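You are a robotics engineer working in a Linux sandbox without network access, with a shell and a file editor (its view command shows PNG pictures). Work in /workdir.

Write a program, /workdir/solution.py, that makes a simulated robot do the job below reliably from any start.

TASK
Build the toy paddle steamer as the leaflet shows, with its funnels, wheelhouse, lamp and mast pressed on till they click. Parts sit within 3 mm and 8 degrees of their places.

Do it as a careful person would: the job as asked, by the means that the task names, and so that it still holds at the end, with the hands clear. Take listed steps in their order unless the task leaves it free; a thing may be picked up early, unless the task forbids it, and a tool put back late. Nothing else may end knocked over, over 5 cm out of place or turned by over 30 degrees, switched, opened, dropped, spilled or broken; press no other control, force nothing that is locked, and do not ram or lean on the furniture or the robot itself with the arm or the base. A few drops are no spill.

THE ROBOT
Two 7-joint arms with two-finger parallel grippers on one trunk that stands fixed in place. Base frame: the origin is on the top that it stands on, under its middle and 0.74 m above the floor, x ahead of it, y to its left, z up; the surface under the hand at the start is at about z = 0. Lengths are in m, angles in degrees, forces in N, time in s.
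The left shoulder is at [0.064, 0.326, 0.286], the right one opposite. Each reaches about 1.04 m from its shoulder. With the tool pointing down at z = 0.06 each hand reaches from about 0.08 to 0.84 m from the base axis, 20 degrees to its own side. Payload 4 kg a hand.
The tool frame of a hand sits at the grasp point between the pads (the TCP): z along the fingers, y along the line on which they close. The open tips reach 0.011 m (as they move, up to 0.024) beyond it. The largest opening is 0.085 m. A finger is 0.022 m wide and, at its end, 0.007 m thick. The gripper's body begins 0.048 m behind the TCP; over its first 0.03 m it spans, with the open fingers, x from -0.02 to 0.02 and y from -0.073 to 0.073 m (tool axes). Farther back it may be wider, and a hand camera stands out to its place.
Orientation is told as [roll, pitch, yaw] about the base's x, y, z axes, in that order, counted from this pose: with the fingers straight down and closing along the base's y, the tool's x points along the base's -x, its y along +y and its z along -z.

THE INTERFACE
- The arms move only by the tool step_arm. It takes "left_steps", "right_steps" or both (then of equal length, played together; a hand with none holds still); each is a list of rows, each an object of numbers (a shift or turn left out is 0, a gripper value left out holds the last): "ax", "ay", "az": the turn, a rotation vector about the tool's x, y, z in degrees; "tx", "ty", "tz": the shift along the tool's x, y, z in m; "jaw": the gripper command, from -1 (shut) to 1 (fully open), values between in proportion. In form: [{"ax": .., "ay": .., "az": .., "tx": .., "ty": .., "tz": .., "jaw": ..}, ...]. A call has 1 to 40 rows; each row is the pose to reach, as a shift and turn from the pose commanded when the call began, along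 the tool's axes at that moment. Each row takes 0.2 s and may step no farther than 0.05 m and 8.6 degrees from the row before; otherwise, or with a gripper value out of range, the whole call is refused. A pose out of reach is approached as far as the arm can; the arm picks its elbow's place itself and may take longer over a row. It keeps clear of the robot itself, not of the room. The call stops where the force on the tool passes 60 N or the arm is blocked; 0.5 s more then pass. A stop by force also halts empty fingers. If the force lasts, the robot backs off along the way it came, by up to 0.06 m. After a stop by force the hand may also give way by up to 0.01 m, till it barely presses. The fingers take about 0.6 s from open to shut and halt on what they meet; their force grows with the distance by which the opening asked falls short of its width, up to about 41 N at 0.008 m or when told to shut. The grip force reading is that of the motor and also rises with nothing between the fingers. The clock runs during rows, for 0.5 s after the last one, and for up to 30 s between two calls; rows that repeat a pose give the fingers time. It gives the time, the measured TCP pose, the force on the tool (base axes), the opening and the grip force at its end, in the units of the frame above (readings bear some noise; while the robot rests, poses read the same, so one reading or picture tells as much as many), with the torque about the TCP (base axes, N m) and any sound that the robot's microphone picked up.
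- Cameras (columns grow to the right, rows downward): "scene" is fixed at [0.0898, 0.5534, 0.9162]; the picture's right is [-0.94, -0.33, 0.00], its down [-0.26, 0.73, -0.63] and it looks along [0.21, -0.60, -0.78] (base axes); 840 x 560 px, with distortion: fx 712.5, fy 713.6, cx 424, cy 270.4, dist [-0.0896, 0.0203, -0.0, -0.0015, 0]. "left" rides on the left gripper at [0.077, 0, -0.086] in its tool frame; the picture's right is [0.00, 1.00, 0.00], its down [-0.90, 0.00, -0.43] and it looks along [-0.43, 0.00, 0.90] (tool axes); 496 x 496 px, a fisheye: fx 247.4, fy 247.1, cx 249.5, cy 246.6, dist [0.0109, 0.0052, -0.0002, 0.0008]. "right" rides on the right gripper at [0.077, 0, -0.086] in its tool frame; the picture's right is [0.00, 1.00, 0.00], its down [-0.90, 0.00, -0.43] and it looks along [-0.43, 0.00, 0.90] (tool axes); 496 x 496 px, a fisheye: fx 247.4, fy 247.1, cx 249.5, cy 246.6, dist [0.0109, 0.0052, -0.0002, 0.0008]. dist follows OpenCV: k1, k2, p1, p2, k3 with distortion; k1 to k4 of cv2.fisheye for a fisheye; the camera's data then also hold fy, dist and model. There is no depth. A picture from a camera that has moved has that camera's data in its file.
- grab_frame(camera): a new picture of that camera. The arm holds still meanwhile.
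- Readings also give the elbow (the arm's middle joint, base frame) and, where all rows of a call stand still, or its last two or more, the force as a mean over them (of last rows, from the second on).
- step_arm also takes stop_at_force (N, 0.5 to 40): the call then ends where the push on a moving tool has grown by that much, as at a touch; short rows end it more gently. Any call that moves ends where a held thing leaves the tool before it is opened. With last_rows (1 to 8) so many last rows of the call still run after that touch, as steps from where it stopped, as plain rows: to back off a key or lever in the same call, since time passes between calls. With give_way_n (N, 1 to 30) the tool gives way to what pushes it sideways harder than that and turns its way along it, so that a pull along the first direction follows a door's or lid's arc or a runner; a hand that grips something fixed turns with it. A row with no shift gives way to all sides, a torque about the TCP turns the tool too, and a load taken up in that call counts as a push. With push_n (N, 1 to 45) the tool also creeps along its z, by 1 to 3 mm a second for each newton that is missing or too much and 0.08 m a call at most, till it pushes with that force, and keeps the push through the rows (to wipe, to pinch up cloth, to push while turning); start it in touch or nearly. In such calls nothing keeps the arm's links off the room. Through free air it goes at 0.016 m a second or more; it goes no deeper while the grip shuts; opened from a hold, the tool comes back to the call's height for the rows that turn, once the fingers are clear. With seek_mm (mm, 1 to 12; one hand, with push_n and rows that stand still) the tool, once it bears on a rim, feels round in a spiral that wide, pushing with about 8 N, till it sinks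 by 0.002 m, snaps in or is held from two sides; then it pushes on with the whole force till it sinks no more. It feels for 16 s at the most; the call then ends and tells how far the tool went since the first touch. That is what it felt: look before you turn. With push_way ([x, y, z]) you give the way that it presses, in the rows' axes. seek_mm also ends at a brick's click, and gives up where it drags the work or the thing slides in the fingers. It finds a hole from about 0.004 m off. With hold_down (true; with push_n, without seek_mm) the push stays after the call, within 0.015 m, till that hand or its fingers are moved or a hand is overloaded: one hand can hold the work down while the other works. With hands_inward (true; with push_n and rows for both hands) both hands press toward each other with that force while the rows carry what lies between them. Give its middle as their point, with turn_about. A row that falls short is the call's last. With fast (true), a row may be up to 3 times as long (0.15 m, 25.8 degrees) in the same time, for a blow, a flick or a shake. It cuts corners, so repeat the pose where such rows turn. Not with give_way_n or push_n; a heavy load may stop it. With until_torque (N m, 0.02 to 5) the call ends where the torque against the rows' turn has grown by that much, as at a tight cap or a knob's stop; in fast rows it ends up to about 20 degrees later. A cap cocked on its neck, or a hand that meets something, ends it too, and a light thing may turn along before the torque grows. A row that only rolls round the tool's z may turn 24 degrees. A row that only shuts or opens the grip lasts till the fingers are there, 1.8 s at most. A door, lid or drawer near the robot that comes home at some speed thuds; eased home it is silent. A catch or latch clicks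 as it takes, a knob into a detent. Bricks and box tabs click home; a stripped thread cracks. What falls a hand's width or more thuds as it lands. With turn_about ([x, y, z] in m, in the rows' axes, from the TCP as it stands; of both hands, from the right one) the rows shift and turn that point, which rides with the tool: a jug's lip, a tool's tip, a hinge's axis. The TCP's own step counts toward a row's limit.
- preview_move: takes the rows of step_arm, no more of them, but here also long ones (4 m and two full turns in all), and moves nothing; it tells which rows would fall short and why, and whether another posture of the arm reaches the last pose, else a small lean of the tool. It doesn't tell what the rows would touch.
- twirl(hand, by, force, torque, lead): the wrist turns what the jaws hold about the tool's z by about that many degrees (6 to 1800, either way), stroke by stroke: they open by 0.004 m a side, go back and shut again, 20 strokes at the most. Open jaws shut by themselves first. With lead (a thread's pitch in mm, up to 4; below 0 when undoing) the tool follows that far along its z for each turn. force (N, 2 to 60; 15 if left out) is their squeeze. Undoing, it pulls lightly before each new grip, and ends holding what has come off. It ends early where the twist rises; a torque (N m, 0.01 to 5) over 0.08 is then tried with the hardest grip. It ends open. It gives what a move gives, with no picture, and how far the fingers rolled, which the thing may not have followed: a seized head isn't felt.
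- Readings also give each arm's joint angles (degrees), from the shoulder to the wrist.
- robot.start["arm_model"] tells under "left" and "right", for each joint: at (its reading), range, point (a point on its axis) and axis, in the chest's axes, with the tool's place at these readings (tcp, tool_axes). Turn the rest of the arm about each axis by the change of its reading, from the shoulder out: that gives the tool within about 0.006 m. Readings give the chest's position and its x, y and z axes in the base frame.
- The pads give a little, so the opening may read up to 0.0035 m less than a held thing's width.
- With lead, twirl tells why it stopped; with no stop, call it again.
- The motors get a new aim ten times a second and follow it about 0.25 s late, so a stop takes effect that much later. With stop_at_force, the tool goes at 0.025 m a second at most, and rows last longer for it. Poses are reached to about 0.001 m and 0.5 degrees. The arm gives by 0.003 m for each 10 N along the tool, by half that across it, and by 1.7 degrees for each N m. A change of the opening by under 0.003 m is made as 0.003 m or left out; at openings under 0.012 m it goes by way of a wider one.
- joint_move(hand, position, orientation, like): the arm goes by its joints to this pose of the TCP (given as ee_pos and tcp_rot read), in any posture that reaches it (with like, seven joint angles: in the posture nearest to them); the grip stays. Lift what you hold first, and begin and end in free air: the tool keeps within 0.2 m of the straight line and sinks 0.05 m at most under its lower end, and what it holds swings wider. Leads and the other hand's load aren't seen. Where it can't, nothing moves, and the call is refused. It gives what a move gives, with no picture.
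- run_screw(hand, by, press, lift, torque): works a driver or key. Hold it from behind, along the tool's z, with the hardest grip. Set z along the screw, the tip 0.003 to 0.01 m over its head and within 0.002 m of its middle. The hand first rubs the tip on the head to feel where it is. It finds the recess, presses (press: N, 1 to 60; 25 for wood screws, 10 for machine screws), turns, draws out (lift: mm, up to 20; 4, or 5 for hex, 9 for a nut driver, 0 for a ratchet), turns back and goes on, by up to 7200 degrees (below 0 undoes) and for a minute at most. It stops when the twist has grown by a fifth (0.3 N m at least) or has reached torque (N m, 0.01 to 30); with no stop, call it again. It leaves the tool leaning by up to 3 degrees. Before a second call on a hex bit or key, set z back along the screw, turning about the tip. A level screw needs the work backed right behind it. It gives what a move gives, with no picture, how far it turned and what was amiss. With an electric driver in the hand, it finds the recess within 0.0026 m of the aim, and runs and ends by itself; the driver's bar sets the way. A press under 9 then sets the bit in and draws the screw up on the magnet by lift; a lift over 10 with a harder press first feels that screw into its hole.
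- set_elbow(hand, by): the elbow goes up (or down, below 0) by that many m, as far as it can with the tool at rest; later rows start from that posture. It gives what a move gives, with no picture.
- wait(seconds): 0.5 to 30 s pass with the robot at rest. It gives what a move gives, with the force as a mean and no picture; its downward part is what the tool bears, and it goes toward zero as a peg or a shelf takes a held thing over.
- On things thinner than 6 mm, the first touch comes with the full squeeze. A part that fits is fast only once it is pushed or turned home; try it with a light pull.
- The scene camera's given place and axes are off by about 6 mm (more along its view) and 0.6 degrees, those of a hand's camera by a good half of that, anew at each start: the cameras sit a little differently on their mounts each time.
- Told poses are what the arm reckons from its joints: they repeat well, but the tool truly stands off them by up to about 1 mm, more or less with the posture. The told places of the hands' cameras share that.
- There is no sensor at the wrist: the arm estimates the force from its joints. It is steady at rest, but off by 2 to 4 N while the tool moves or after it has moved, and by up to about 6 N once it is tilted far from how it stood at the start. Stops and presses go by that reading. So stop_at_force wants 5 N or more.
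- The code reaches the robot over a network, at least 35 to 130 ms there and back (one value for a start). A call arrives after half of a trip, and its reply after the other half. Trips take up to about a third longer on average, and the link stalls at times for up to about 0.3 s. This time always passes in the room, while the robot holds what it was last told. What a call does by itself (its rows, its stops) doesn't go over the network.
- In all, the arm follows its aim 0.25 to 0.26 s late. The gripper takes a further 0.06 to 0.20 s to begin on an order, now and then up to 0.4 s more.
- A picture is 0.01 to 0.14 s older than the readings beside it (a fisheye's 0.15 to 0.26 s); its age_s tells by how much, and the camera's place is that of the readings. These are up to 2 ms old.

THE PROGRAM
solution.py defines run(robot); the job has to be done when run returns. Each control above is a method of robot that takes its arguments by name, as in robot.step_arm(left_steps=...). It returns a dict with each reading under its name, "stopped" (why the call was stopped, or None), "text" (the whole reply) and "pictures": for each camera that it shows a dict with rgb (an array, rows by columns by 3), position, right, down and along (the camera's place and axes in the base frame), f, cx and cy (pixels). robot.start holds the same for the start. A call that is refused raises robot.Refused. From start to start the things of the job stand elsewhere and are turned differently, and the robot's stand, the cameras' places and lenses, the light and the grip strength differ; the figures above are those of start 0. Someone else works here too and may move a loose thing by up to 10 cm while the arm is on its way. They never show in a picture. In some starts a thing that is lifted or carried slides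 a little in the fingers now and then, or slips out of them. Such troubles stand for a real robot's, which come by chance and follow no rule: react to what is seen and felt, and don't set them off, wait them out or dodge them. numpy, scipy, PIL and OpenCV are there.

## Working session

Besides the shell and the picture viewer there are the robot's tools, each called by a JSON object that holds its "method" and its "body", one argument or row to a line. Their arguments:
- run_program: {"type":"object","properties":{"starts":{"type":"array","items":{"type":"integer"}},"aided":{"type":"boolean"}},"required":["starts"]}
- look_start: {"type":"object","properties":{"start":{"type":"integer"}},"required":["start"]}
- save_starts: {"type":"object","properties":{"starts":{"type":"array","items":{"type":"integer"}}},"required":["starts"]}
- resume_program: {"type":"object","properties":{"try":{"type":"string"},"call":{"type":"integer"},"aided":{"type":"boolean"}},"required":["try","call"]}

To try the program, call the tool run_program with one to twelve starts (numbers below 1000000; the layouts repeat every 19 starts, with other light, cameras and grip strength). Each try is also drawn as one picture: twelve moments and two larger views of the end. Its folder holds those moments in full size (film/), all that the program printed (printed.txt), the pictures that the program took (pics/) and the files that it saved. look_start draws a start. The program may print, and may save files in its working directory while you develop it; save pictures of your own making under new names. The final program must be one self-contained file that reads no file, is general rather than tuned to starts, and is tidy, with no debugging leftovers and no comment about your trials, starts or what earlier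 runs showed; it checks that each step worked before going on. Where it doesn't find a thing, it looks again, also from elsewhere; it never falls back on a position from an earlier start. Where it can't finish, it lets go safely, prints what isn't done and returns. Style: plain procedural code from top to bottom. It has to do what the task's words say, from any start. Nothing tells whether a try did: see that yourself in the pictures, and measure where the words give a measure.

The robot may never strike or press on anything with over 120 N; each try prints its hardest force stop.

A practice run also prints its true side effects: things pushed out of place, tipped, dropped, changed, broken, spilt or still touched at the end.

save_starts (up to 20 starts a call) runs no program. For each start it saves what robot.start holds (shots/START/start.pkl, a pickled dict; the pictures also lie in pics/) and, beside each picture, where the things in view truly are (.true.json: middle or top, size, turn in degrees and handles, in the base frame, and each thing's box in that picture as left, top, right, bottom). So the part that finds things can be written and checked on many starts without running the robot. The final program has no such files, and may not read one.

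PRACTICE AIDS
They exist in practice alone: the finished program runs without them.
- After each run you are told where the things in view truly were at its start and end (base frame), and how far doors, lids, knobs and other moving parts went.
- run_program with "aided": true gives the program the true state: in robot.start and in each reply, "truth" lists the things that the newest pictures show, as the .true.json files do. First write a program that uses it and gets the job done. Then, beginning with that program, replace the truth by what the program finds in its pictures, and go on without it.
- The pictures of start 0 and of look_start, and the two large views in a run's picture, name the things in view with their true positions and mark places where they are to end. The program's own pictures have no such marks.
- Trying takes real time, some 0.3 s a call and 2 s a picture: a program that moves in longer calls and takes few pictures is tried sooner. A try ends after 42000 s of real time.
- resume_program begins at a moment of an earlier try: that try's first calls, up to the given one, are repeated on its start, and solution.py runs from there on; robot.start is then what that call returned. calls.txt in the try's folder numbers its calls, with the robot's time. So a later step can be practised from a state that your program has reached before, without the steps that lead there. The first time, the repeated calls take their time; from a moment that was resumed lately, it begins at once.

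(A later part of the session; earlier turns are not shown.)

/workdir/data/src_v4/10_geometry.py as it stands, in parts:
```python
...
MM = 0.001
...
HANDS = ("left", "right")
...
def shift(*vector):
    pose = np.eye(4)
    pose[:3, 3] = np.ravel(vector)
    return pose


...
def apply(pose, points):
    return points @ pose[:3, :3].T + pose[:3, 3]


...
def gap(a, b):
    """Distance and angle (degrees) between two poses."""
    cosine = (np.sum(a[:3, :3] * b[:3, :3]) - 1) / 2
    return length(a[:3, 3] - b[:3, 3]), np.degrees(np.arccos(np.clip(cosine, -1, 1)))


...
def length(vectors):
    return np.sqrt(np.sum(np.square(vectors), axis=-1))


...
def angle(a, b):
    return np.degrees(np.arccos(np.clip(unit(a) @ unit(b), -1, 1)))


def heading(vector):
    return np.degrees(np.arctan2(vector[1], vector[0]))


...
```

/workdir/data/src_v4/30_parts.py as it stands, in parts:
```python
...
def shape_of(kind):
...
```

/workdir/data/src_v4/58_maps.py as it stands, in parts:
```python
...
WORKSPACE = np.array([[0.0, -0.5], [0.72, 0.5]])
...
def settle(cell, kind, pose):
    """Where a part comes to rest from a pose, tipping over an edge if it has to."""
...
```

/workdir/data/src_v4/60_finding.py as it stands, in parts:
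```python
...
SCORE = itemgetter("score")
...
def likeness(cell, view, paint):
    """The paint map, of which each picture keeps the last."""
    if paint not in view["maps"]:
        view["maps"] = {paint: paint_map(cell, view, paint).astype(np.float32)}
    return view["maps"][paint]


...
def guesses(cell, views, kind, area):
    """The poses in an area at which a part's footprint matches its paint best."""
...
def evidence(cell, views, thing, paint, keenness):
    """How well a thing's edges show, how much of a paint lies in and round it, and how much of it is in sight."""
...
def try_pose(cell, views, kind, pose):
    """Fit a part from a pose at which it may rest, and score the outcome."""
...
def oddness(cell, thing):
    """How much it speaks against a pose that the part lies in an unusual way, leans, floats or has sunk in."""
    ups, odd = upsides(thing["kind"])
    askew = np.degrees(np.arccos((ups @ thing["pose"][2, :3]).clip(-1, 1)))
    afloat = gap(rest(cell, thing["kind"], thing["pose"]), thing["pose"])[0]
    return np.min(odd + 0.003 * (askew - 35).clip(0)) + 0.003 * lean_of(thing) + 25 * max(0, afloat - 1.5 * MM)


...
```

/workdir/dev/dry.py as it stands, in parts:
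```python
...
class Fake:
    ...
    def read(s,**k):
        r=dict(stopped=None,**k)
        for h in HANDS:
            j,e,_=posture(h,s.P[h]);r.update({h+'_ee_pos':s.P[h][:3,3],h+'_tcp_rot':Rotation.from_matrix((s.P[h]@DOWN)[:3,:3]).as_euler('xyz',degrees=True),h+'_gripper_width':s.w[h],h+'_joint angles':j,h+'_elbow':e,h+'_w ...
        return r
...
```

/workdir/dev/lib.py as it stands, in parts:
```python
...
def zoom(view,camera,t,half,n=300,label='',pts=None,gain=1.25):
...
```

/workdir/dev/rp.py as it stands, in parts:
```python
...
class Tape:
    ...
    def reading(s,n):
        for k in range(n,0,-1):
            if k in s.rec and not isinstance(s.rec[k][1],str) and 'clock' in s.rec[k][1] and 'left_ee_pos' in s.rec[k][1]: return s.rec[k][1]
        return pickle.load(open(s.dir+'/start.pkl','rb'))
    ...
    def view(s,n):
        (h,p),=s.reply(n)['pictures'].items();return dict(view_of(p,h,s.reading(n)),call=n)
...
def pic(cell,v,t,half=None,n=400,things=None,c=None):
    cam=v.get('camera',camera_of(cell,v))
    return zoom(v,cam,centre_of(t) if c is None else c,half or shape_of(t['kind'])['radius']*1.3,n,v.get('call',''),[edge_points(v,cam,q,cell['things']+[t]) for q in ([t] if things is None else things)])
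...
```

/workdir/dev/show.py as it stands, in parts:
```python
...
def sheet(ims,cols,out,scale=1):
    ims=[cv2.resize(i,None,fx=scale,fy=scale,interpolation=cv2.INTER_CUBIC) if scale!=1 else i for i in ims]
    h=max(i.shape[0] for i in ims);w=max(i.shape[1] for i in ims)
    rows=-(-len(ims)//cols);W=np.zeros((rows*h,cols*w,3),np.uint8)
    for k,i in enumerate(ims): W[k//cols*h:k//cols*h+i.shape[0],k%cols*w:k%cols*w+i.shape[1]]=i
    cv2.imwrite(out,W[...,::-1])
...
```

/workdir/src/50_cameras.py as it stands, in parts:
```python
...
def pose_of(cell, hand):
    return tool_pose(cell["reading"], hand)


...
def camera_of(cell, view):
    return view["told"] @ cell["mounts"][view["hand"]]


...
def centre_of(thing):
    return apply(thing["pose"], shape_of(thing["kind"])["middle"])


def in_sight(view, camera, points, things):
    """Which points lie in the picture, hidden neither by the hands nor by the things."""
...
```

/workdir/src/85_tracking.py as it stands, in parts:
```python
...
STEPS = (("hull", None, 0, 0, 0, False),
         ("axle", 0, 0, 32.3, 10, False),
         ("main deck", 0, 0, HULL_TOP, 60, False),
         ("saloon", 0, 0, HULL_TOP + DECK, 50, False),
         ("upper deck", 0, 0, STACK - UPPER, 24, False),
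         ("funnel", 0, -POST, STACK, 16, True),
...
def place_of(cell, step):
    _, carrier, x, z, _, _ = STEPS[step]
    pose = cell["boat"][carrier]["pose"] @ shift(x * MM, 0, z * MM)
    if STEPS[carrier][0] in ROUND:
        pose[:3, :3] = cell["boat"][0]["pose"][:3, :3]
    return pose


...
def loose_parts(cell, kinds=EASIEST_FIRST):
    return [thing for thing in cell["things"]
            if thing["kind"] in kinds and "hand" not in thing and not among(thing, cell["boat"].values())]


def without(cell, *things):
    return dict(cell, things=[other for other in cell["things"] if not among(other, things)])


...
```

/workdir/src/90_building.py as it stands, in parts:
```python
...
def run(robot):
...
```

```bash
cd /workdir; export OMP_NUM_THREADS=1; ls runs/022_start130/film; cat > dev/at.py <<'E'
# at.py run:x:y:z:half[:from:to] ... : best recent pictures of a spot
exec(open('/workdir/dev/rp.py').read())
ims=[]
for a in sys.argv[1:]:
    run,*q=a.split(':');q=list(map(float,q));c=np.array(q[:3])*MM;T=Tape(run,0)
    ks=[k for k in sorted(T.pics) if q[4]<=k<=q[5]] if len(q)>4 else sorted(T.pics)[-16:]
    vs=[T.view(k) for k in ks];P=c+np.random.default_rng(0).uniform(-1,1,(40,3))*q[3]*MM*[.6,.6,.1];got=[]
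    for _ in range(4):
        v=max(vs,key=lambda v:in_sight(v,v['told'],P,[]).mean()/length(v['told'][:3,3]-c)*min([1]+[angle(v['told'][:3,3]-c,g['told'][:3,3]-c)/45 for g in got]));got.append(v)
        ims.append(zoom(v,v['told'],c,q[3]*MM,340,run[-3:]+' '+str(v['call'])))
sheet(ims,4,'pics/a.png')
E
python dev/at.py 022_start130:316:-12:68:150 022_start133:341:-226:31:100 022_start131:133:-92:8:50
```

```text
00_0s.png
01_29s.png
02_55s.png
03_73s.png
04_144s.png
05_176s.png
06_222s.png
07_296s.png
08_394s.png
09_493s.png
10_623s.png
11_719s.png
```

View /workdir/pics/a.png

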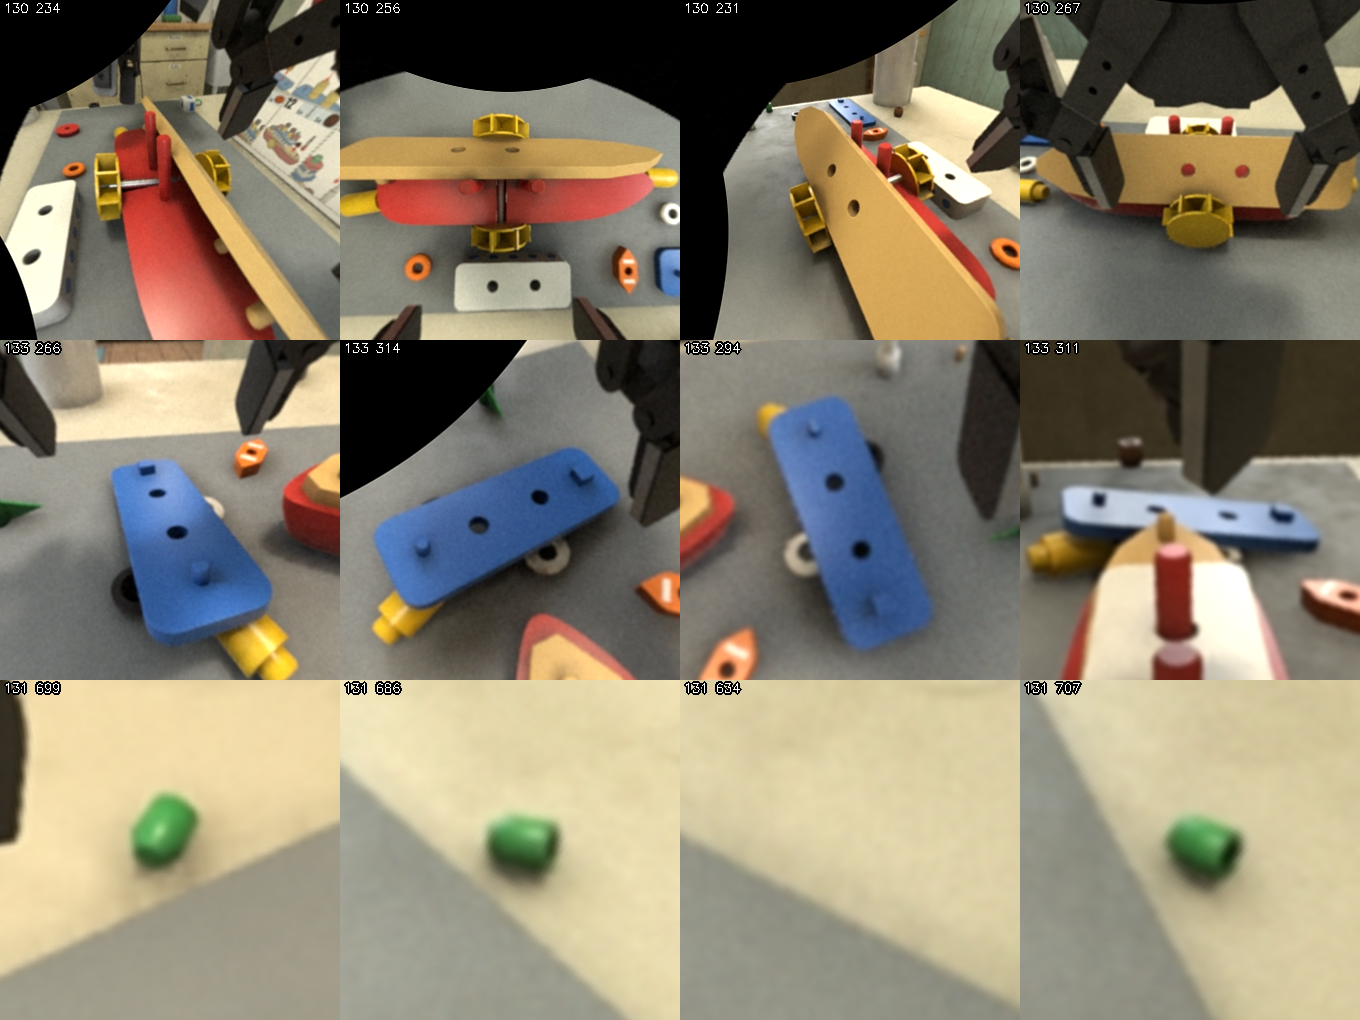

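```bash
cd /workdir; cat > dev/lg.sh <<'E'
# lg.sh run step lines [skip]
awk "/STEP $2 /,0" /workdir/runs/$1/log.txt | grep -v " press \| take \|raise_elbow\|look_across\|set_fingers\| rise \|forget mast\|line_up\| down \|set_down [0-9]" | grep -v "\(travel\|park\).*el[0-9]*$" | sed 's/[0-9]*s\/[0-9]* //; s/ el[0-9]*//; s/  */ /g' | cut -c1-190 | tail -n +${4:-1} | head -$3
E
echo == 131; bash dev/lg.sh 022_start131 12 60; echo == 132; bash dev/lg.sh 022_start132 16 24; echo == 134;  bash dev/lg.sh 022_start134 4 40
```

```text
== 131
STEP 12 lamp call 398 MB 275
 plan lamp None 5.5s
 plan lamp None 2.8s
 plan lamp (1.8, 'left', 0.006, 15, 15) 3.0s
 close 402 True 1.02 [249.7 368.7 8. ] moved [-0. -0.3 0.5] [-0.4 0. 0. ]
 plan lamp None 5.6s
 plan lamp None 3.0s
 plan lamp (1.2, 'left', 0.006, 22, 23) 2.2s
 !set_down lamp
 plan lamp (6.14, 'right', 0.006, 23, 68) 9.5s
 close 414 True 0.67 [353.7 259.6 17. ] moved [0. 0.8 0. ] [ 0. -0. -0.]
 plan lamp (5.64, 'right', 0.006, 23, 68) 8.7s
 !DROP lamp [359.1 141.1 90.3]
 !forget lamp
 !survey_again
 found 61s lamp 0.68 [318 117 17] 90; mast 0.65 [ 404 -281 50] 0
 plan lamp None 9.4s
 plan lamp None 6.1s
 plan lamp None 15.5s
 plan lamp None 11.5s
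 plan lamp None 6.4s
 plan lamp None 14.6s
 close 465 True 0.78 [317.2 117.1 17. ] moved [-0. -0.4 -0.4] [-0.6 0. 0. ]
 plan lamp None 8.8s
 plan lamp None 7.0s
 plan lamp None 20.6s
 plan lamp None 11.8s
 plan lamp None 7.4s
 plan lamp None 10.9s
 !forget lamp
 !survey_again
 found 20s lamp 0.81 [318 117 17] 90; mast 0.79 [ 404 -281 50] 0
 plan lamp None 5.9s
 plan lamp None 3.5s
 plan lamp (5.94, 'left', 0.006, 15, 15) 9.1s
 !start_afresh
 plan lamp None 6.4s
 plan lamp None 3.8s
 plan lamp None 10.3s
 plan lamp None 6.5s
 plan lamp None 3.7s
 plan lamp (7.7, 'left', 0.006, 15, 15) 10.2s
 close 508 True 0.66 [317.6 117.5 17. ] moved [ 0. -0.8 0. ] [-1.4 0. -0. ]
 plan lamp None 7.5s
 plan lamp None 4.3s
 plan lamp None 11.4s
 plan lamp None 6.9s
 plan lamp None 3.8s
 plan lamp None 11.5s
 !forget lamp
 !survey_again
 found 29s lamp 0.86 [318 117 17] 90; mast 0.75 [ 404 -281 50] 0
 plan lamp None 7.7s
 plan lamp None 4.1s
 plan lamp None 11.7s
 plan lamp None 7.0s
 plan lamp None 4.2s
 plan lamp None 11.8s
 close 550 True 0.76 [317.2 117. 17. ] moved [ 0. -0.5 -0.1] [1.3 0. 0. ]
 plan lamp None 7.5s
== 132
STEP 16 mast call 679 MB 289
 plan mast (0.94, 'right', 0.006, 0, 0) 1.1s
 close 682 True 0.32 [ 404.5 -280.1 50. ] moved [-0.7 -0.2 0. ] [ 0. -0. 0.]
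 plan mast (0.45, 'right', 0.006, 0, 0) 1.0s
 !DROP mast [ 384.2 -230.9 102.1]
 !survey_again
 found 18s 
 !survey_again
 found 21s 
 !survey_again
 found 21s 
 !survey_again
 found 21s 
STEP 0 hull call 841 MB 289
 axle offset 0.2 847
== 134
STEP 4 upper deck call 107 MB 241
 plan upper deck (4.9, 'right', 0.006, 15, 15) 1.1s
 close 110 True 1.07 [ 207.9 -365.9 17.5] moved [0.5 0.6 0. ] [-0. 0. -0.1]
 plan upper deck (4.39, 'right', 0.006, 15, 15) 0.7s
 !DROP upper deck [352. -50.2 172.2]
 !forget upper deck
 !survey_again
 !forget orange ring
 !forget flag
 !forget funnel top
 found 133s upper deck 0.93 [261 -99 18] 167; flag 0.75 [ 494 -338 19] 0; funnel top 0.66 [351 347 11] 37; mast 0.72 [ 454 -280 50] 0
 plan upper deck None 0.4s
 plan upper deck None 2.5s
 plan upper deck None 0.5s
 plan upper deck None 2.6s
 close 161 True 1.02 [261.9 -99.2 17.8] moved [ 0.7 -0.2 0.1] [0.4 0.1 0.2]
 plan upper deck None 0.4s
 plan upper deck None 2.5s
 plan upper deck None 0.5s
 plan upper deck None 2.7s
 !forget upper deck
 !survey_again
 !forget funnel top
 found 79s upper deck 0.94 [262 -99 17] 167; orange ring 0.54 [ 249 -157 27] 180; funnel top 0.58 [352 346 17] 15; mast 0.75 [ 454 -280 50] 0
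 plan upper deck None 0.5s
 plan upper deck None 2.9s
 plan upper deck None 0.5s
 plan upper deck None 2.1s
 close 203 True 1.02 [262. -98.9 17.8] moved [ 0.2 -0.1 -0.4] [-0.1 0.2 0. ]
 plan upper deck None 0.4s
 plan upper deck None 2.2s
 plan upper deck None 0.4s
 plan upper deck None 2.4s
 !forget upper deck
 !survey_again
 !forget lifeboat
 !forget orange ring
 !forget funnel top
 found 92s upper deck 0.95 [263 -97 26] 13; lifeboat 1.34 [ 254 -155 16] 0; orange ring 0.53 [ 249 -156 27] 0; funnel top 0.64 [351 347 11] 38; mast 0.72 [ 454 -280 50] 0
 plan upper deck (4.8, 'right', 0.0025, 13, 0) 4.6s
```

```bash
cd /workdir; export OMP_NUM_THREADS=1; bash dev/lg.sh 022_start131 12 200 61 | grep -v "None" | head -24;  bash dev/lg.sh 022_start134 4 26 41; python dev/at.py 022_start131:317:117:17:70:420:550 022_start132:384:-231:20:150:690:760 022_start134:263:-97:26:100:120:170
```

```text
 !forget lamp
 !survey_again
 found 26s lamp 0.79 [318 117 17] 90; mast 0.81 [ 404 -281 50] 0
 plan lamp (6.11, 'left', 0.0025, 22, 22) 9.3s
 close 590 True 0.61 [317.9 117.8 17. ] moved [ 0. -0.4 0.7] [-1.9 0. -0. ]
 plan lamp (5.7, 'left', 0.0025, 22, 22) 9.3s
 plan lamp (7.39, 'left', 0.0025, 22, 23) 9.5s
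 close 598 True 0.8 [318.2 117.7 17. ] moved [-0. 0.4 0.1] [0.6 0. 0. ]
 plan lamp (6.82, 'left', 0.0025, 22, 23) 9.4s
 plan lamp (8.65, 'right', 0.0025, 22, 68) 6.7s
 close 606 True 0.67 [315. 119.7 17. ] moved [ 0. -3.4 -1.1] [ 1. 0. -0.]
 plan lamp (7.06, 'left', 0.0025, 15, 15) 10.0s
 close 611 True 0.62 [314.5 120.3 17. ] moved [-0. -0.7 0. ] [1.3 0. 0. ]
 plan lamp (5.89, 'left', 0.0025, 15, 15) 9.7s
 !set_down lamp
 plan lamp (5.7, 'right', 0.006, 23, 68) 8.5s
 close 624 True 0.71 [364.2 238.4 17. ] moved [ 0. -0.4 1.4] [-2.8 -0. 0. ]
 plan lamp (4.47, 'right', 0.006, 15, 75) 6.1s
 held True 0.79 hull [ 3.8 -1. 0. ] [-0. 0. 0.9] slid [ 0.3 -1. -0.5] [ 0.4 0.2 -1.5] off [-2.4 1. 16.3] [ 1.4 -0.2 -0. ]
 short 0.4
 aside [55.6 0.3] yaws [-88.0, -89.1, -88.0]
 seen lamp False True 0.05 hull [-0.8 0.3 0. ] [0. 0. 0.3] off [-0.5 0.8 0.1] [-1.3 -0.4 -0. ]
 !forget lamp
STEP 0 hull call 683 MB 288
 close 244 True 0.98 [263.2 -97.2 26.8] moved [ 0.2 -0. 0.5] [-0.8 0.2 -0.2]
 plan upper deck (4.27, 'right', 0.0025, 13, 0) 5.9s
 held True 0.94 hull [ 0.3 0.3 -0. ] [ 0. -0. 0.3] slid [-0.1 -0.4 -0.6] [-0.7 0.1 0.1] off [ 0.1 -0.5 37.9] [ 0.7 0.2 -0.7]
 short 9.2
 held True 0.98 hull [-0.3 0.1 -0. ] [ 0. 0. -0.1] slid [-0.1 0.4 0.2] [-0.4 -0.2 -0. ] off [ 0.4 -0. 36.5] [ 0.2 -0.5 0.5]
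 short 9.0
 held True 0.96 hull [ 0.3 0.1 -0. ] [ 0. -0. 0.] slid [-0.1 0.1 0.3] [ 0.1 0. -0. ] off [-0.3 0.2 36.9] [-0.1 -0. -0. ]
 short 9.4
 seen upper deck True False 0.87 hull [-0.3 -0.1 0. ] [ 0. 0. -0.] off [-0.7 0.5 8.9] [ 0. 0.1 -0. ]
 plan upper deck (1.59, 'right', 0.006, 0, 0) 0.6s
 close 292 True 0.99 [355.3 -4.4 102.4] moved [ 0.3 -0.1 -0.3] [-0. -0.2 -0.1]
 plan upper deck (1.58, 'right', 0.006, 0, 0) 0.5s
 held True 0.95 hull [ 0.1 0.2 -0. ] [0. 0. 0.1] slid [-0.4 0.2 -0.4] [-0.3 0.2 0. ] off [-0. 0.2 37.7] [ 0.4 0. -0.2]
 short 9.2
 held True 0.96 hull [-0.1 0. -0. ] [ 0. 0. -0.1] slid [-0.1 -0.1 -0.5] [-0.2 0.1 0. ] off [ 0.1 0.5 37.1] [0.1 0.2 0.2]
 short 9.3
 held True 0.94 hull [ 0.1 0. -0. ] [ 0. 0. -0.] slid [-0.3 -0.1 0.4] [-0.2 -0.1 -0. ] off [ 0.4 -0.2 37. ] [-0.2 -0.3 0.3]
 short 9.2
 seen upper deck True False 0.99 hull [-0. -0. -0.] [-0. 0. 0.1] off [-0.7 0.3 8.2] [-0.2 -0. -0.4]
 plan upper deck (1.6, 'right', 0.006, 0, 0) 0.7s
 close 339 True 0.98 [355.4 -4.6 102.4] moved [ 0.3 -0.1 0.4] [-0.1 -0. -0. ]
 plan upper deck (1.59, 'right', 0.006, 0, 0) 0.7s
 held True 0.94 hull [-0.1 0.5 -0. ] [ 0. -0. 0.4] slid [ 0.3 0.4 -1.1] [-0.9 0.1 -0.3] off [-0.3 0. 37.6] [ 1. 0.3 -0. ]
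 short 9.2
 held True 0.96 hull [-0. -0. 0.] [ 0. 0. -0.3] slid [ 0.2 -0.2 0. ] [-0.5 -0.1 0.1] off [ 0.1 0.6 36.8] [ 0.5 -0.4 0.2]
 short 8.8
```

View /workdir/pics/a.png

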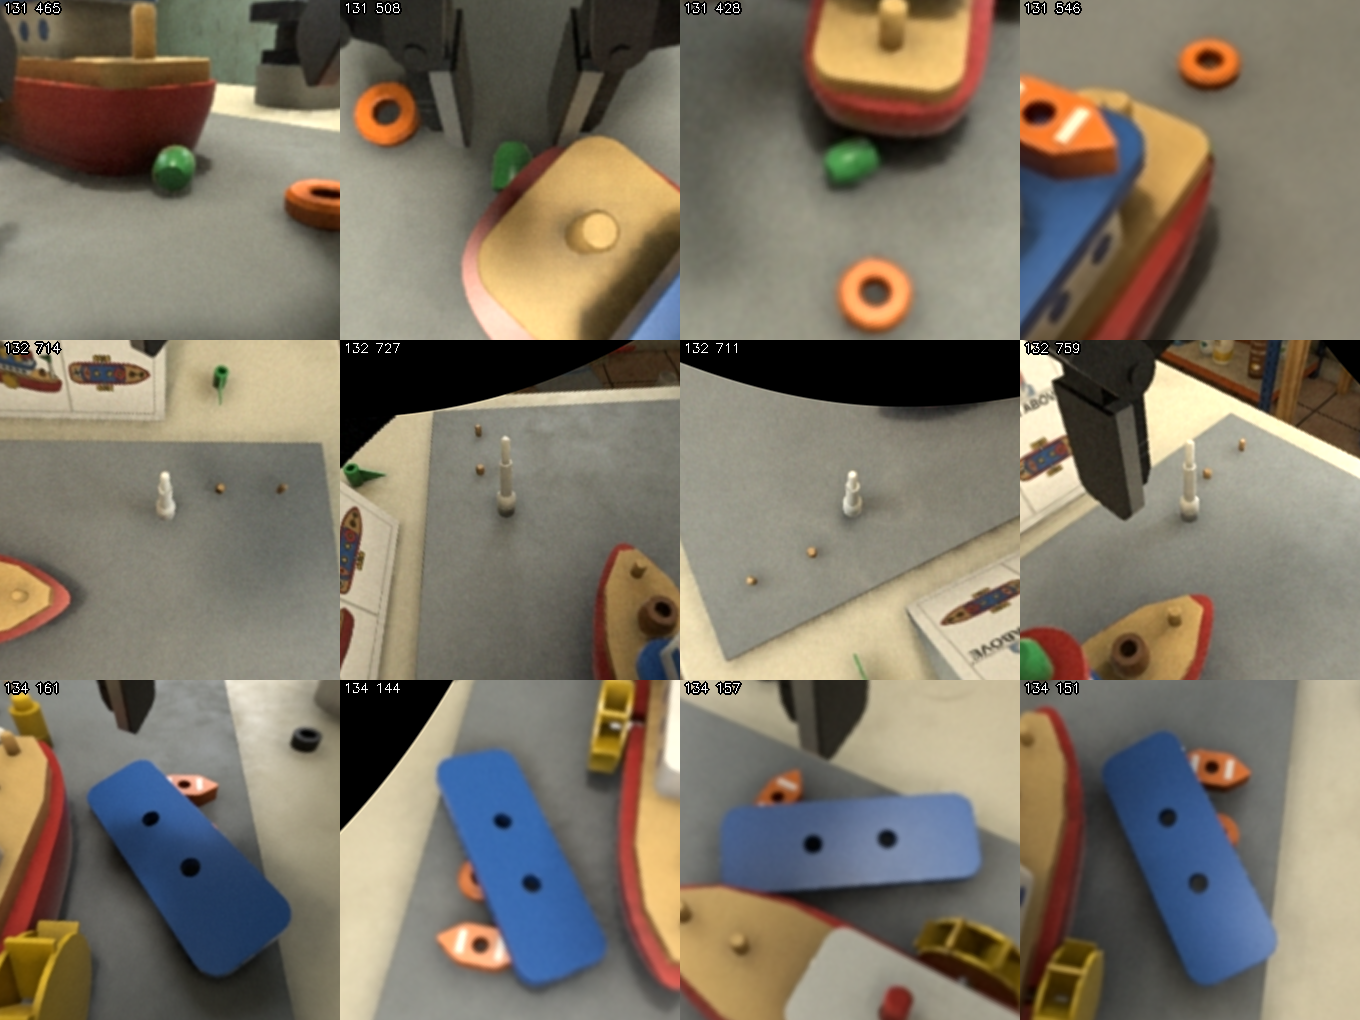

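```bash
cd /workdir; cat > dev/dr.py <<'E'
# dr.py glob : per step, drops and effort
import glob,sys,re
for f in sorted(glob.glob(f'/workdir/runs/{sys.argv[1]}/log.txt')):
    s=open(f).read();out=[]
    for b in s.split('STEP ')[1:]:
        h=b.split(' call')[0];n=lambda k:b.count(k)
        if h.startswith('0'): out.append('axle '+','.join(re.findall(r'axle offset (\S+)',b)));continue
        tags=[f'{t}{n(k)}' for t,k in (('D','!DROP'),('sv','!survey'),('af','!start_afresh'),('lean','leant'),('blk','blocked'),('60N','passed its limit'),('tip','!press_with'),('cF',' False ')) if n(k)]+([f'short{n("  short")}'] if n('  short')>1 else [])+([f'held{n("  held")}'] if n('  held')>3 else [])
        if tags: out.append(h+':'+' '.join(tags))
    print(f.split('/')[-2][-3:],' | '.join(out))
E
python dev/dr.py '022*'; grep -h -B1 -A3 "snap" runs/022_start12[89]/log.txt | grep -c snap; for r in 128 129 135 136 137; do awk '/STEP 16/,/STEP 17/' runs/022_start$r/log.txt | grep " press \| down" | sed 's/[0-9]*s\/[0-9]* //; s/el[0-9]*//' | awk 'NR==2{print} /snap/{print p; print} {p=$0}' | cut -c1-90; done
```

```text
128 8 funnel top:D1 sv1 | 9 wheelhouse:D1 sv1 | 12 lamp:D1 sv1 | 13 orange ring:sv1 | 16 mast:D1 sv1 tip1 | axle 0.2
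129 5 funnel:D1 | 6 funnel:sv1 | 12 lamp:D1 sv1 tip1 | 13 orange ring:D1 sv1 held4 | 17 flag:D1 sv1 | axle -0.7
130 2 main deck:D1 sv4 | axle 4.0,-2.9,4.3,-1.5,4.3
131 2 main deck:D1 sv1 | 3 saloon:D1 sv1 | 12 lamp:D1 sv4 af1 blk1 cF1 | axle -2.0,2.5,-0.4
132 10 roof:D1 sv2 | 11 lifeboat:D1 sv1 | 15 barrel:D1 sv3 | 16 mast:D1 sv4 | axle 0.2
133 2 main deck:D1 sv1 | 4 upper deck:D1 sv4 | axle -0.3
134 4 upper deck:D1 sv3 cF18 short57 held57 | axle -2.2,-0.3
135 4 upper deck:D1 sv1 | 5 funnel:D1 | 6 funnel:D1 sv2 | 7 funnel top:cF1 | 8 funnel top:sv1 | 16 mast:D1 sv1 tip1 | axle -0.3
136 7 funnel top:D1 | 8 funnel top:D1 sv2 | 15 barrel:D1 sv1 | 16 mast:D1 sv1 tip1 | axle 3.0,-0.9
137 1 axle:D1 sv1 | 9 wheelhouse:D1 sv1 tip1 | 12 lamp:D1 sv1 | 14 white ring:short2 | 15 barrel:D1 sv1 | axle -0.4
10
    672 r press 2 [ 354.5 -133.1  167.9] F [-2.  2.  9.] w0.0 
    674 r press 2 [ 354.4 -132.6  167.7] F [-2.  2. 12.] w0.0 
    675 r press 2 [ 354.7 -133.2  166.6] F [-2.  1. 16.] w0.0  {'heard': 'snap'}
    596 r down 4 [ 305.1 -133.9  125.6] F [-3. -1.  6.] w10.0 
    599 r press 2 [ 305.4 -133.9  125.3] F [-1. -1. 14.] w10.0 
    600 r press 2 [ 305.5 -134.5  124.2] F [-0. -4. 16.] w10.0  {'heard': 'snap'}
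    665 r press 2 [ 306.2 -134.4  167.2] F [ 0.  0. 12.] w0.0 
    668 r press 2 [ 306.1 -134.7  166.7] F [ 1.  0. 20.] w0.0 
    669 r press 2 [ 305.1 -135.9  165.8] F [-0.  0. 19.] w0.0  {'heard': 'snap'}
    597 r press 2 [ 356.1 -135.   167.3] F [-0.  0. 13.] w0.0 
    599 r press 2 [ 357.5 -134.6  167.2] F [ 0. -0. 20.] w0.0 
    600 r press 2 [ 356.1 -135.3  166.1] F [ 1. -1. 23.] w0.0  {'heard': 'snap'}
    643 r down 4 [ 353.8 -132.3  126.4] F [-3. -0.  5.] w10.1 
    645 r press 2 [ 354.3 -132.2  125.9] F [-2. -1. 13.] w10.1 
    646 r press 2 [ 353.5 -132.8  125.2] F [-4. -3. 14.] w10.1  {'heard': 'snap'}
```

```bash
cd /workdir; g(){ bash dev/lg.sh 022_start$1 $2 200 | awk 'NR>1 && /STEP/{exit} {print}' | grep -v "None\|short\|plan" | cut -c1-150; }; g 132 10; g 132 15; g 135 6; g 135 7; g 135 8; g 136 8; g 128 13; g 129 6; g 129 13
```

```text
STEP 10 roof call 275 MB 242
 close 278 True 1.03 [215.2 318.1 13.5] moved [-0.7 -0.1 -0. ] [ 0. -0. -0.]
 !DROP roof [339.2 80.1 133.4]
 !forget roof
 !survey_again
 !forget barrel
 found 65s roof 0.51 [483 188 15] 31; mast 0.72 [ 405 -280 50] 0
 close 330 True 0.71 [481.5 186.7 15.6] moved [-0.3 -1.1 1.8] [ -6.8 -15.7 0.1]
 held True 0.91 hull [-0. 0.5 0. ] [-0. -0. 0.2] slid [-0.5 2.3 2. ] [ 3.8 -24.4 10.6] off [ 2.2 0.9 27.8] [ 2.1 -24.9 0.1]
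 !set_down roof
 !survey_again
 !forget roof
 found 61s roof 0.62 [485 186 13] 16; barrel 0.84 [ 373 -408 10] 90; mast 0.78 [ 405 -280 50] 0
 close 385 True 0.52 [480. 185.5 13.5] moved [ 0.2 -3.9 1.5] [10.4 -1.1 0. ]
 held True 0.96 hull [0.5 0.6 0. ] [ 0. -0. 0.] slid [ 0.5 1.1 -0.9] [-0.2 22.5 0.7] off [ 4.8 3.2 28.5] [ 15.7 -16.2 0. ]
 held True 0.92 hull [-0.4 0. 0. ] [-0. -0. 0.1] slid [-0.5 0.3 -1. ] [ 0.1 -0.1 -0. ] off [ 0.4 -0.6 27.2] [-0.4 0.3 0. ]
 seen roof True True 0.89 hull [ 0.3 0.2 -0. ] [-0. -0. -0.1] off [ 0.6 1.3 -0.1] [ 0.1 -0.5 0. ]
STEP 15 barrel call 550 MB 286
 !survey_again
 found 43s mast 0.76 [ 405 -280 50] 0
 !survey_again
 found 47s barrel 0.52 [ 374 -407 10] 0; mast 0.75 [ 405 -280 50] 0
 close 630 True 1.02 [ 373.3 -408.3 10.4] moved [ -2.6 -11.3 10.4] [-87.8 19.7 0.5]
 close 633 True 0.83 [ 373.4 -408.5 10.4] moved [-0. 0. 0.2] [0.9 0. 0. ]
 !DROP barrel [306.5 -99.8 156. ]
 !forget barrel
 !survey_again
 found 35s barrel 1.12 [ 307 -100 69] 1; mast 0.72 [ 405 -280 50] 0
STEP 6 funnel call 200 MB 278
 !survey_again
 found 40s funnel 0.96 [381 100 21] 90; mast 0.67 [ 405 -281 50] 0
 close 242 True 0.99 [382.1 99.4 21.1] moved [-0. 0.3 0.6] [-0. 0. -0.]
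 !DROP funnel [357.1 57.3 126.2]
 !forget funnel
 !survey_again
 !forget funnel top
 found 62s funnel 1.00 [425 119 21] 90; funnel top 0.72 [556 342 18] 180; mast 0.74 [ 405 -281 50] 0
 close 292 True 0.99 [425.2 118.2 21.1] moved [0. 0.5 0.1] [-0. 0. 0.]
 held True 1.07 hull [ 0.3 0. -0. ] [ 0. -0. -0.1] slid [-0. -0.2 0.2] [-0.2 0.3 -0.7] off [ 0.2 0.7 24.9] [ 0.7 -0. 0. ]
 seen funnel True True 1.05 hull [0.2 0. 0. ] [-0. 0. -0.] off [-0. 0.2 1. ] [ 0.2 -0.4 -0. ]
STEP 7 funnel top call 322 MB 279
 !forget funnel top
 close 325 False 0.72 [555.6 342. 18. ] moved [ 0. 0. -0.] [ 0. -0. 0.]
 close 328 True 0.68 [562. 345.2 6. ] moved [ 0.2 0.8 -0. ] [-0. -0. 0.]
 held True 0.81 hull [-0.7 -0.1 0. ] [0. 0. 0.2] slid [-0.7 -0.7 0.9] [-0.2 2.2 -0.3] off [ 0.8 0. 15.4] [-0.2 -1.9 0. ]
 seen funnel top True True 0.88 hull [0. 0.1 0. ] [-0. 0. -0.1] off [ 0.3 -0.3 0. ] [ 0.1 -1.7 0. ]
STEP 8 funnel top call 347 MB 280
 !survey_again
 !forget lamp
 found 76s lamp 0.80 [264 319 17] 90; funnel top 0.71 [ 310 -386 13] 45; mast 0.65 [ 405 -281 50] 0
 close 387 True 0.71 [ 309.4 -384.7 14. ] moved [ 0.1 1.2 -0.2] [ 1.1 -0.7 0. ]
 held True 0.88 hull [0.1 0.5 0. ] [-0. 0. -0.3] slid [ 0.8 -0.3 0.1] [-0.3 6.2 -0.5] off [-0.9 -1.5 17.7] [-5.9 1.8 0. ]
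 held True 1.03 hull [-0.1 -0.1 0. ] [ 0. -0. -0.] slid [ 0. -0.5 0.2] [-0.5 1. -0.5] off [-0.8 -0.7 17.3] [-1. 0.7 0. ]
 seen funnel top True True 1.01 hull [-0.1 0.2 0. ] [-0. -0. -0.] off [0.2 0.2 0.3] [-0.8 0.5 0. ]
STEP 8 funnel top call 230 MB 242
 !survey_again
 !forget wheelhouse
 found 83s wheelhouse 0.71 [590 244 15] 90; funnel top 0.80 [ 299 -243 22] 90; mast 0.77 [ 454 -281 50] 0
 close 270 True 0.91 [ 298.4 -243.4 22. ] moved [-0. 0. -0.1] [0.7 0. 0. ]
 !DROP funnel top [354.1 -28.9 165. ]
 !forget funnel top
 !survey_again
 !forget wheelhouse
 found 89s wheelhouse 0.79 [590 244 15] 90; funnel top 0.82 [355 -29 136] 1; mast 0.76 [ 454 -280 50] 0
STEP 13 orange ring call 501 MB 287
 close 504 True 0.87 [285.5 79.5 13.5] moved [-0.3 0.1 0. ] [ 0. 0. -0.]
 509 l travel 21 [291.3 79. 129.1] F [-0. 2. -0.] w15.1 {'stopped': 'stopped in row 4 (left hand): the held thing left the tool; the commanded pose is
 !forget orange ring
 !survey_again
 found 20s orange ring 0.99 [295 83 13] 0; mast 0.73 [ 456 -280 50] 0
 close 556 True 1.06 [295.5 83. 13.5] moved [ 0.6 -0.1 0. ] [-0. -0. -0.]
 held True 0.85 hull [-0.1 0. 0. ] [0. 0. 0.1] slid [0.2 0.7 0.9] [ 0. -1.9 -0.5] off [ 0.1 0.5 29.7] [-0.3 -1.9 0. ]
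 seen orange ring True True 0.79 hull [0. 0.2 0. ] [0. 0. 0.] off [ 0.4 -0.4 -0.3] [ 0. -0.4 0. ]
STEP 6 funnel call 171 MB 257
 !survey_again
 found 42s funnel 1.03 [222 61 21] 90; mast 0.73 [ 405 -280 50] 0
 close 212 True 1.03 [222.9 60.9 21.1] moved [0. 0.2 0.8] [0.2 0. 0. ]
 held True 1.02 hull [-0. 0.5 -0. ] [ 0. -0. -0.2] slid [ 1.2 0.3 -1.2] [-0.2 -2.5 -0.5] off [ 0.8 -0.1 24.3] [1.4 2.6 0. ]
 seen funnel True True 1.05 hull [-0.1 -0.2 0. ] [-0. 0. -0.] off [0. 0.1 1. ] [-0.1 -0.2 0. ]
STEP 13 orange ring call 446 MB 284
 close 449 True 0.96 [327.4 144.8 13.5] moved [-0.4 0.4 0. ] [ 0. 0. -0.]
 !DROP orange ring [305.6 87.6 93.8]
 !forget orange ring
 !survey_again
 found 59s orange ring 0.88 [305 87 63] 13; mast 0.72 [ 405 -280 50] 0
 close 499 True 0.6 [305. 87.1 63.1] moved [-0.3 0.5 -0.4] [ 0.6 4.3 -0. ]
 held True 0.79 hull [0.2 0.5 0. ] [ 0. -0. 0.] slid [-0.2 -0.3 2.5] [ -0.2 -12.6 0.6] off [ 1.7 -0.7 30.3] [ 0.2 -12.6 -0. ]
 held True 0.89 hull [-0.1 -0. 0. ] [0. 0. 0.1] slid [-0.2 -0.6 -2.3] [-0.4 4.9 -0.9] off [-0.4 -0.1 31.4] [0.4 4.9 0. ]
 held True 0.76 hull [ 0.2 -0.1 -0. ] [ 0. -0. -0.1] slid [-0.3 -0.2 2. ] [ 0.2 -5.9 0.6] off [ 0.2 0.1 29.1] [-0.1 -6.1 -0. ]
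 held True 0.78 hull [-0.2 0. 0. ] [-0. -0. 0.] slid [ 0.3 0.2 -0. ] [-0.1 1.1 -0.1] off [-0.6 -0.1 30.3] [ 0.1 1.2 -0. ]
 seen orange ring True True 0.63 hull [-0.1 -0.1 -0. ] [ 0. -0. -0.] off [ 0.8 0.2 -0.6] [-0.6 -0.1 -0. ]
```

```bash
cd /workdir; export OMP_NUM_THREADS=1; cat >> dev/rp.py <<'E'
def surveyed(run,step,k=0):
    """cell at a step's start, less the step's part, and the views of its k-th new survey"""
    b=[b for b in open(f'/workdir/runs/{run}/log.txt').read().split('STEP ')[1:] if int(b.split()[0])==step][0]
    n=int(re.findall(r'call (\d+)',b)[0]);T=Tape(run,n);cell=T.cell(n);m=int(re.findall(r'\n +(\d+) ',b.split('!survey_again')[k+1])[0])
    ks=[q for q in sorted(T.pics) if q>m][:12];cell['reading']=T.reading(ks[-1]);cell['aims']={h:pose_of(cell,h) for h in HANDS}
    ts=loose_parts(cell,[STEPS[step][0]])
    if ts: cell.update(without(cell,min(ts,key=lambda t:gap(t['pose'],place_of(cell,step))[0])))
    return T,cell,[T.view(q) for q in ks]
def brief(t): return f"{t['kind']} {t['score']:.2f}"+(f" {np.round(centre_of(t)*1e3).astype(int)} up{angle(t['pose'][:3,2],Z):.0f} yaw{heading(t['pose'][:3,0]):.0f}" if 'pose' in t else '')
E
cat > /tmp/a.py <<'E'
exec(open('/workdir/dev/rp.py').read())
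T,cell,views=surveyed('022_start132',16)
c=dict(cell,things=[{"halo": MM, **t} for t in cell["things"]])
for g in guesses(c,views,'mast',WORKSPACE):
    t=try_pose(c,views,'mast',settle(c,'mast',g))
    if length(centre_of(t)[:2]-[.384,-.231])<.08 or angle(g[:3,2],Z)<5: print(np.round(apply(g,shape_of('mast')['middle'])*1e3),brief(t),round(oddness(c,t),2))
best=max((try_pose(c,views,'mast',shift(x*MM,y*MM,.009)) for x in range(384,410,4) for y in range(-240,-220,4)),key=SCORE);print('best',brief(best),evidence(c,best['views'],best,'white',1),evidence(c,best['views'],best,'pale',2.5))
ims=[]
for v in views:
    if in_sight(v,camera_of(c,v),centre_of(best)[None],[])[0]:
        ims.append(pic(c,v,best,.06,220));ims.append(pic(c,dict(v,rgb=np.dstack([likeness(c,v,'white')*200]*3)),best,.06,220,things=[]))
sheet(ims,6,'pics/a.png')
E
python /tmp/a.py
```

```text
[488. -32.   0.] mast -0.02 [490 -31  41] up0 yaw2 0.0
[ 488. -200.    0.] mast 0.17 [ 491 -200   41] up0 yaw1 0.0
[112. 303.   0.] mast -0.03 [110 304  41] up0 yaw-0 0.0
[488.  -2.   0.] mast 0.07 [488  -4  41] up0 yaw-1 0.0
[488. 165.   0.] mast 0.06 [488 167  41] up0 yaw0 0.0
best mast 0.68 [ 384 -231   50] up0 yaw4 (np.float64(0.63203510567358), np.float64(0.4746200471885613), np.float64(0.05797094205662108), np.float64(0.8992805755395683)) (np.float64(0.7896893414418042), np.float64(0.9569459819568926), np.float64(0.9726042892249698), np.float64(0.8992805755395683))
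```

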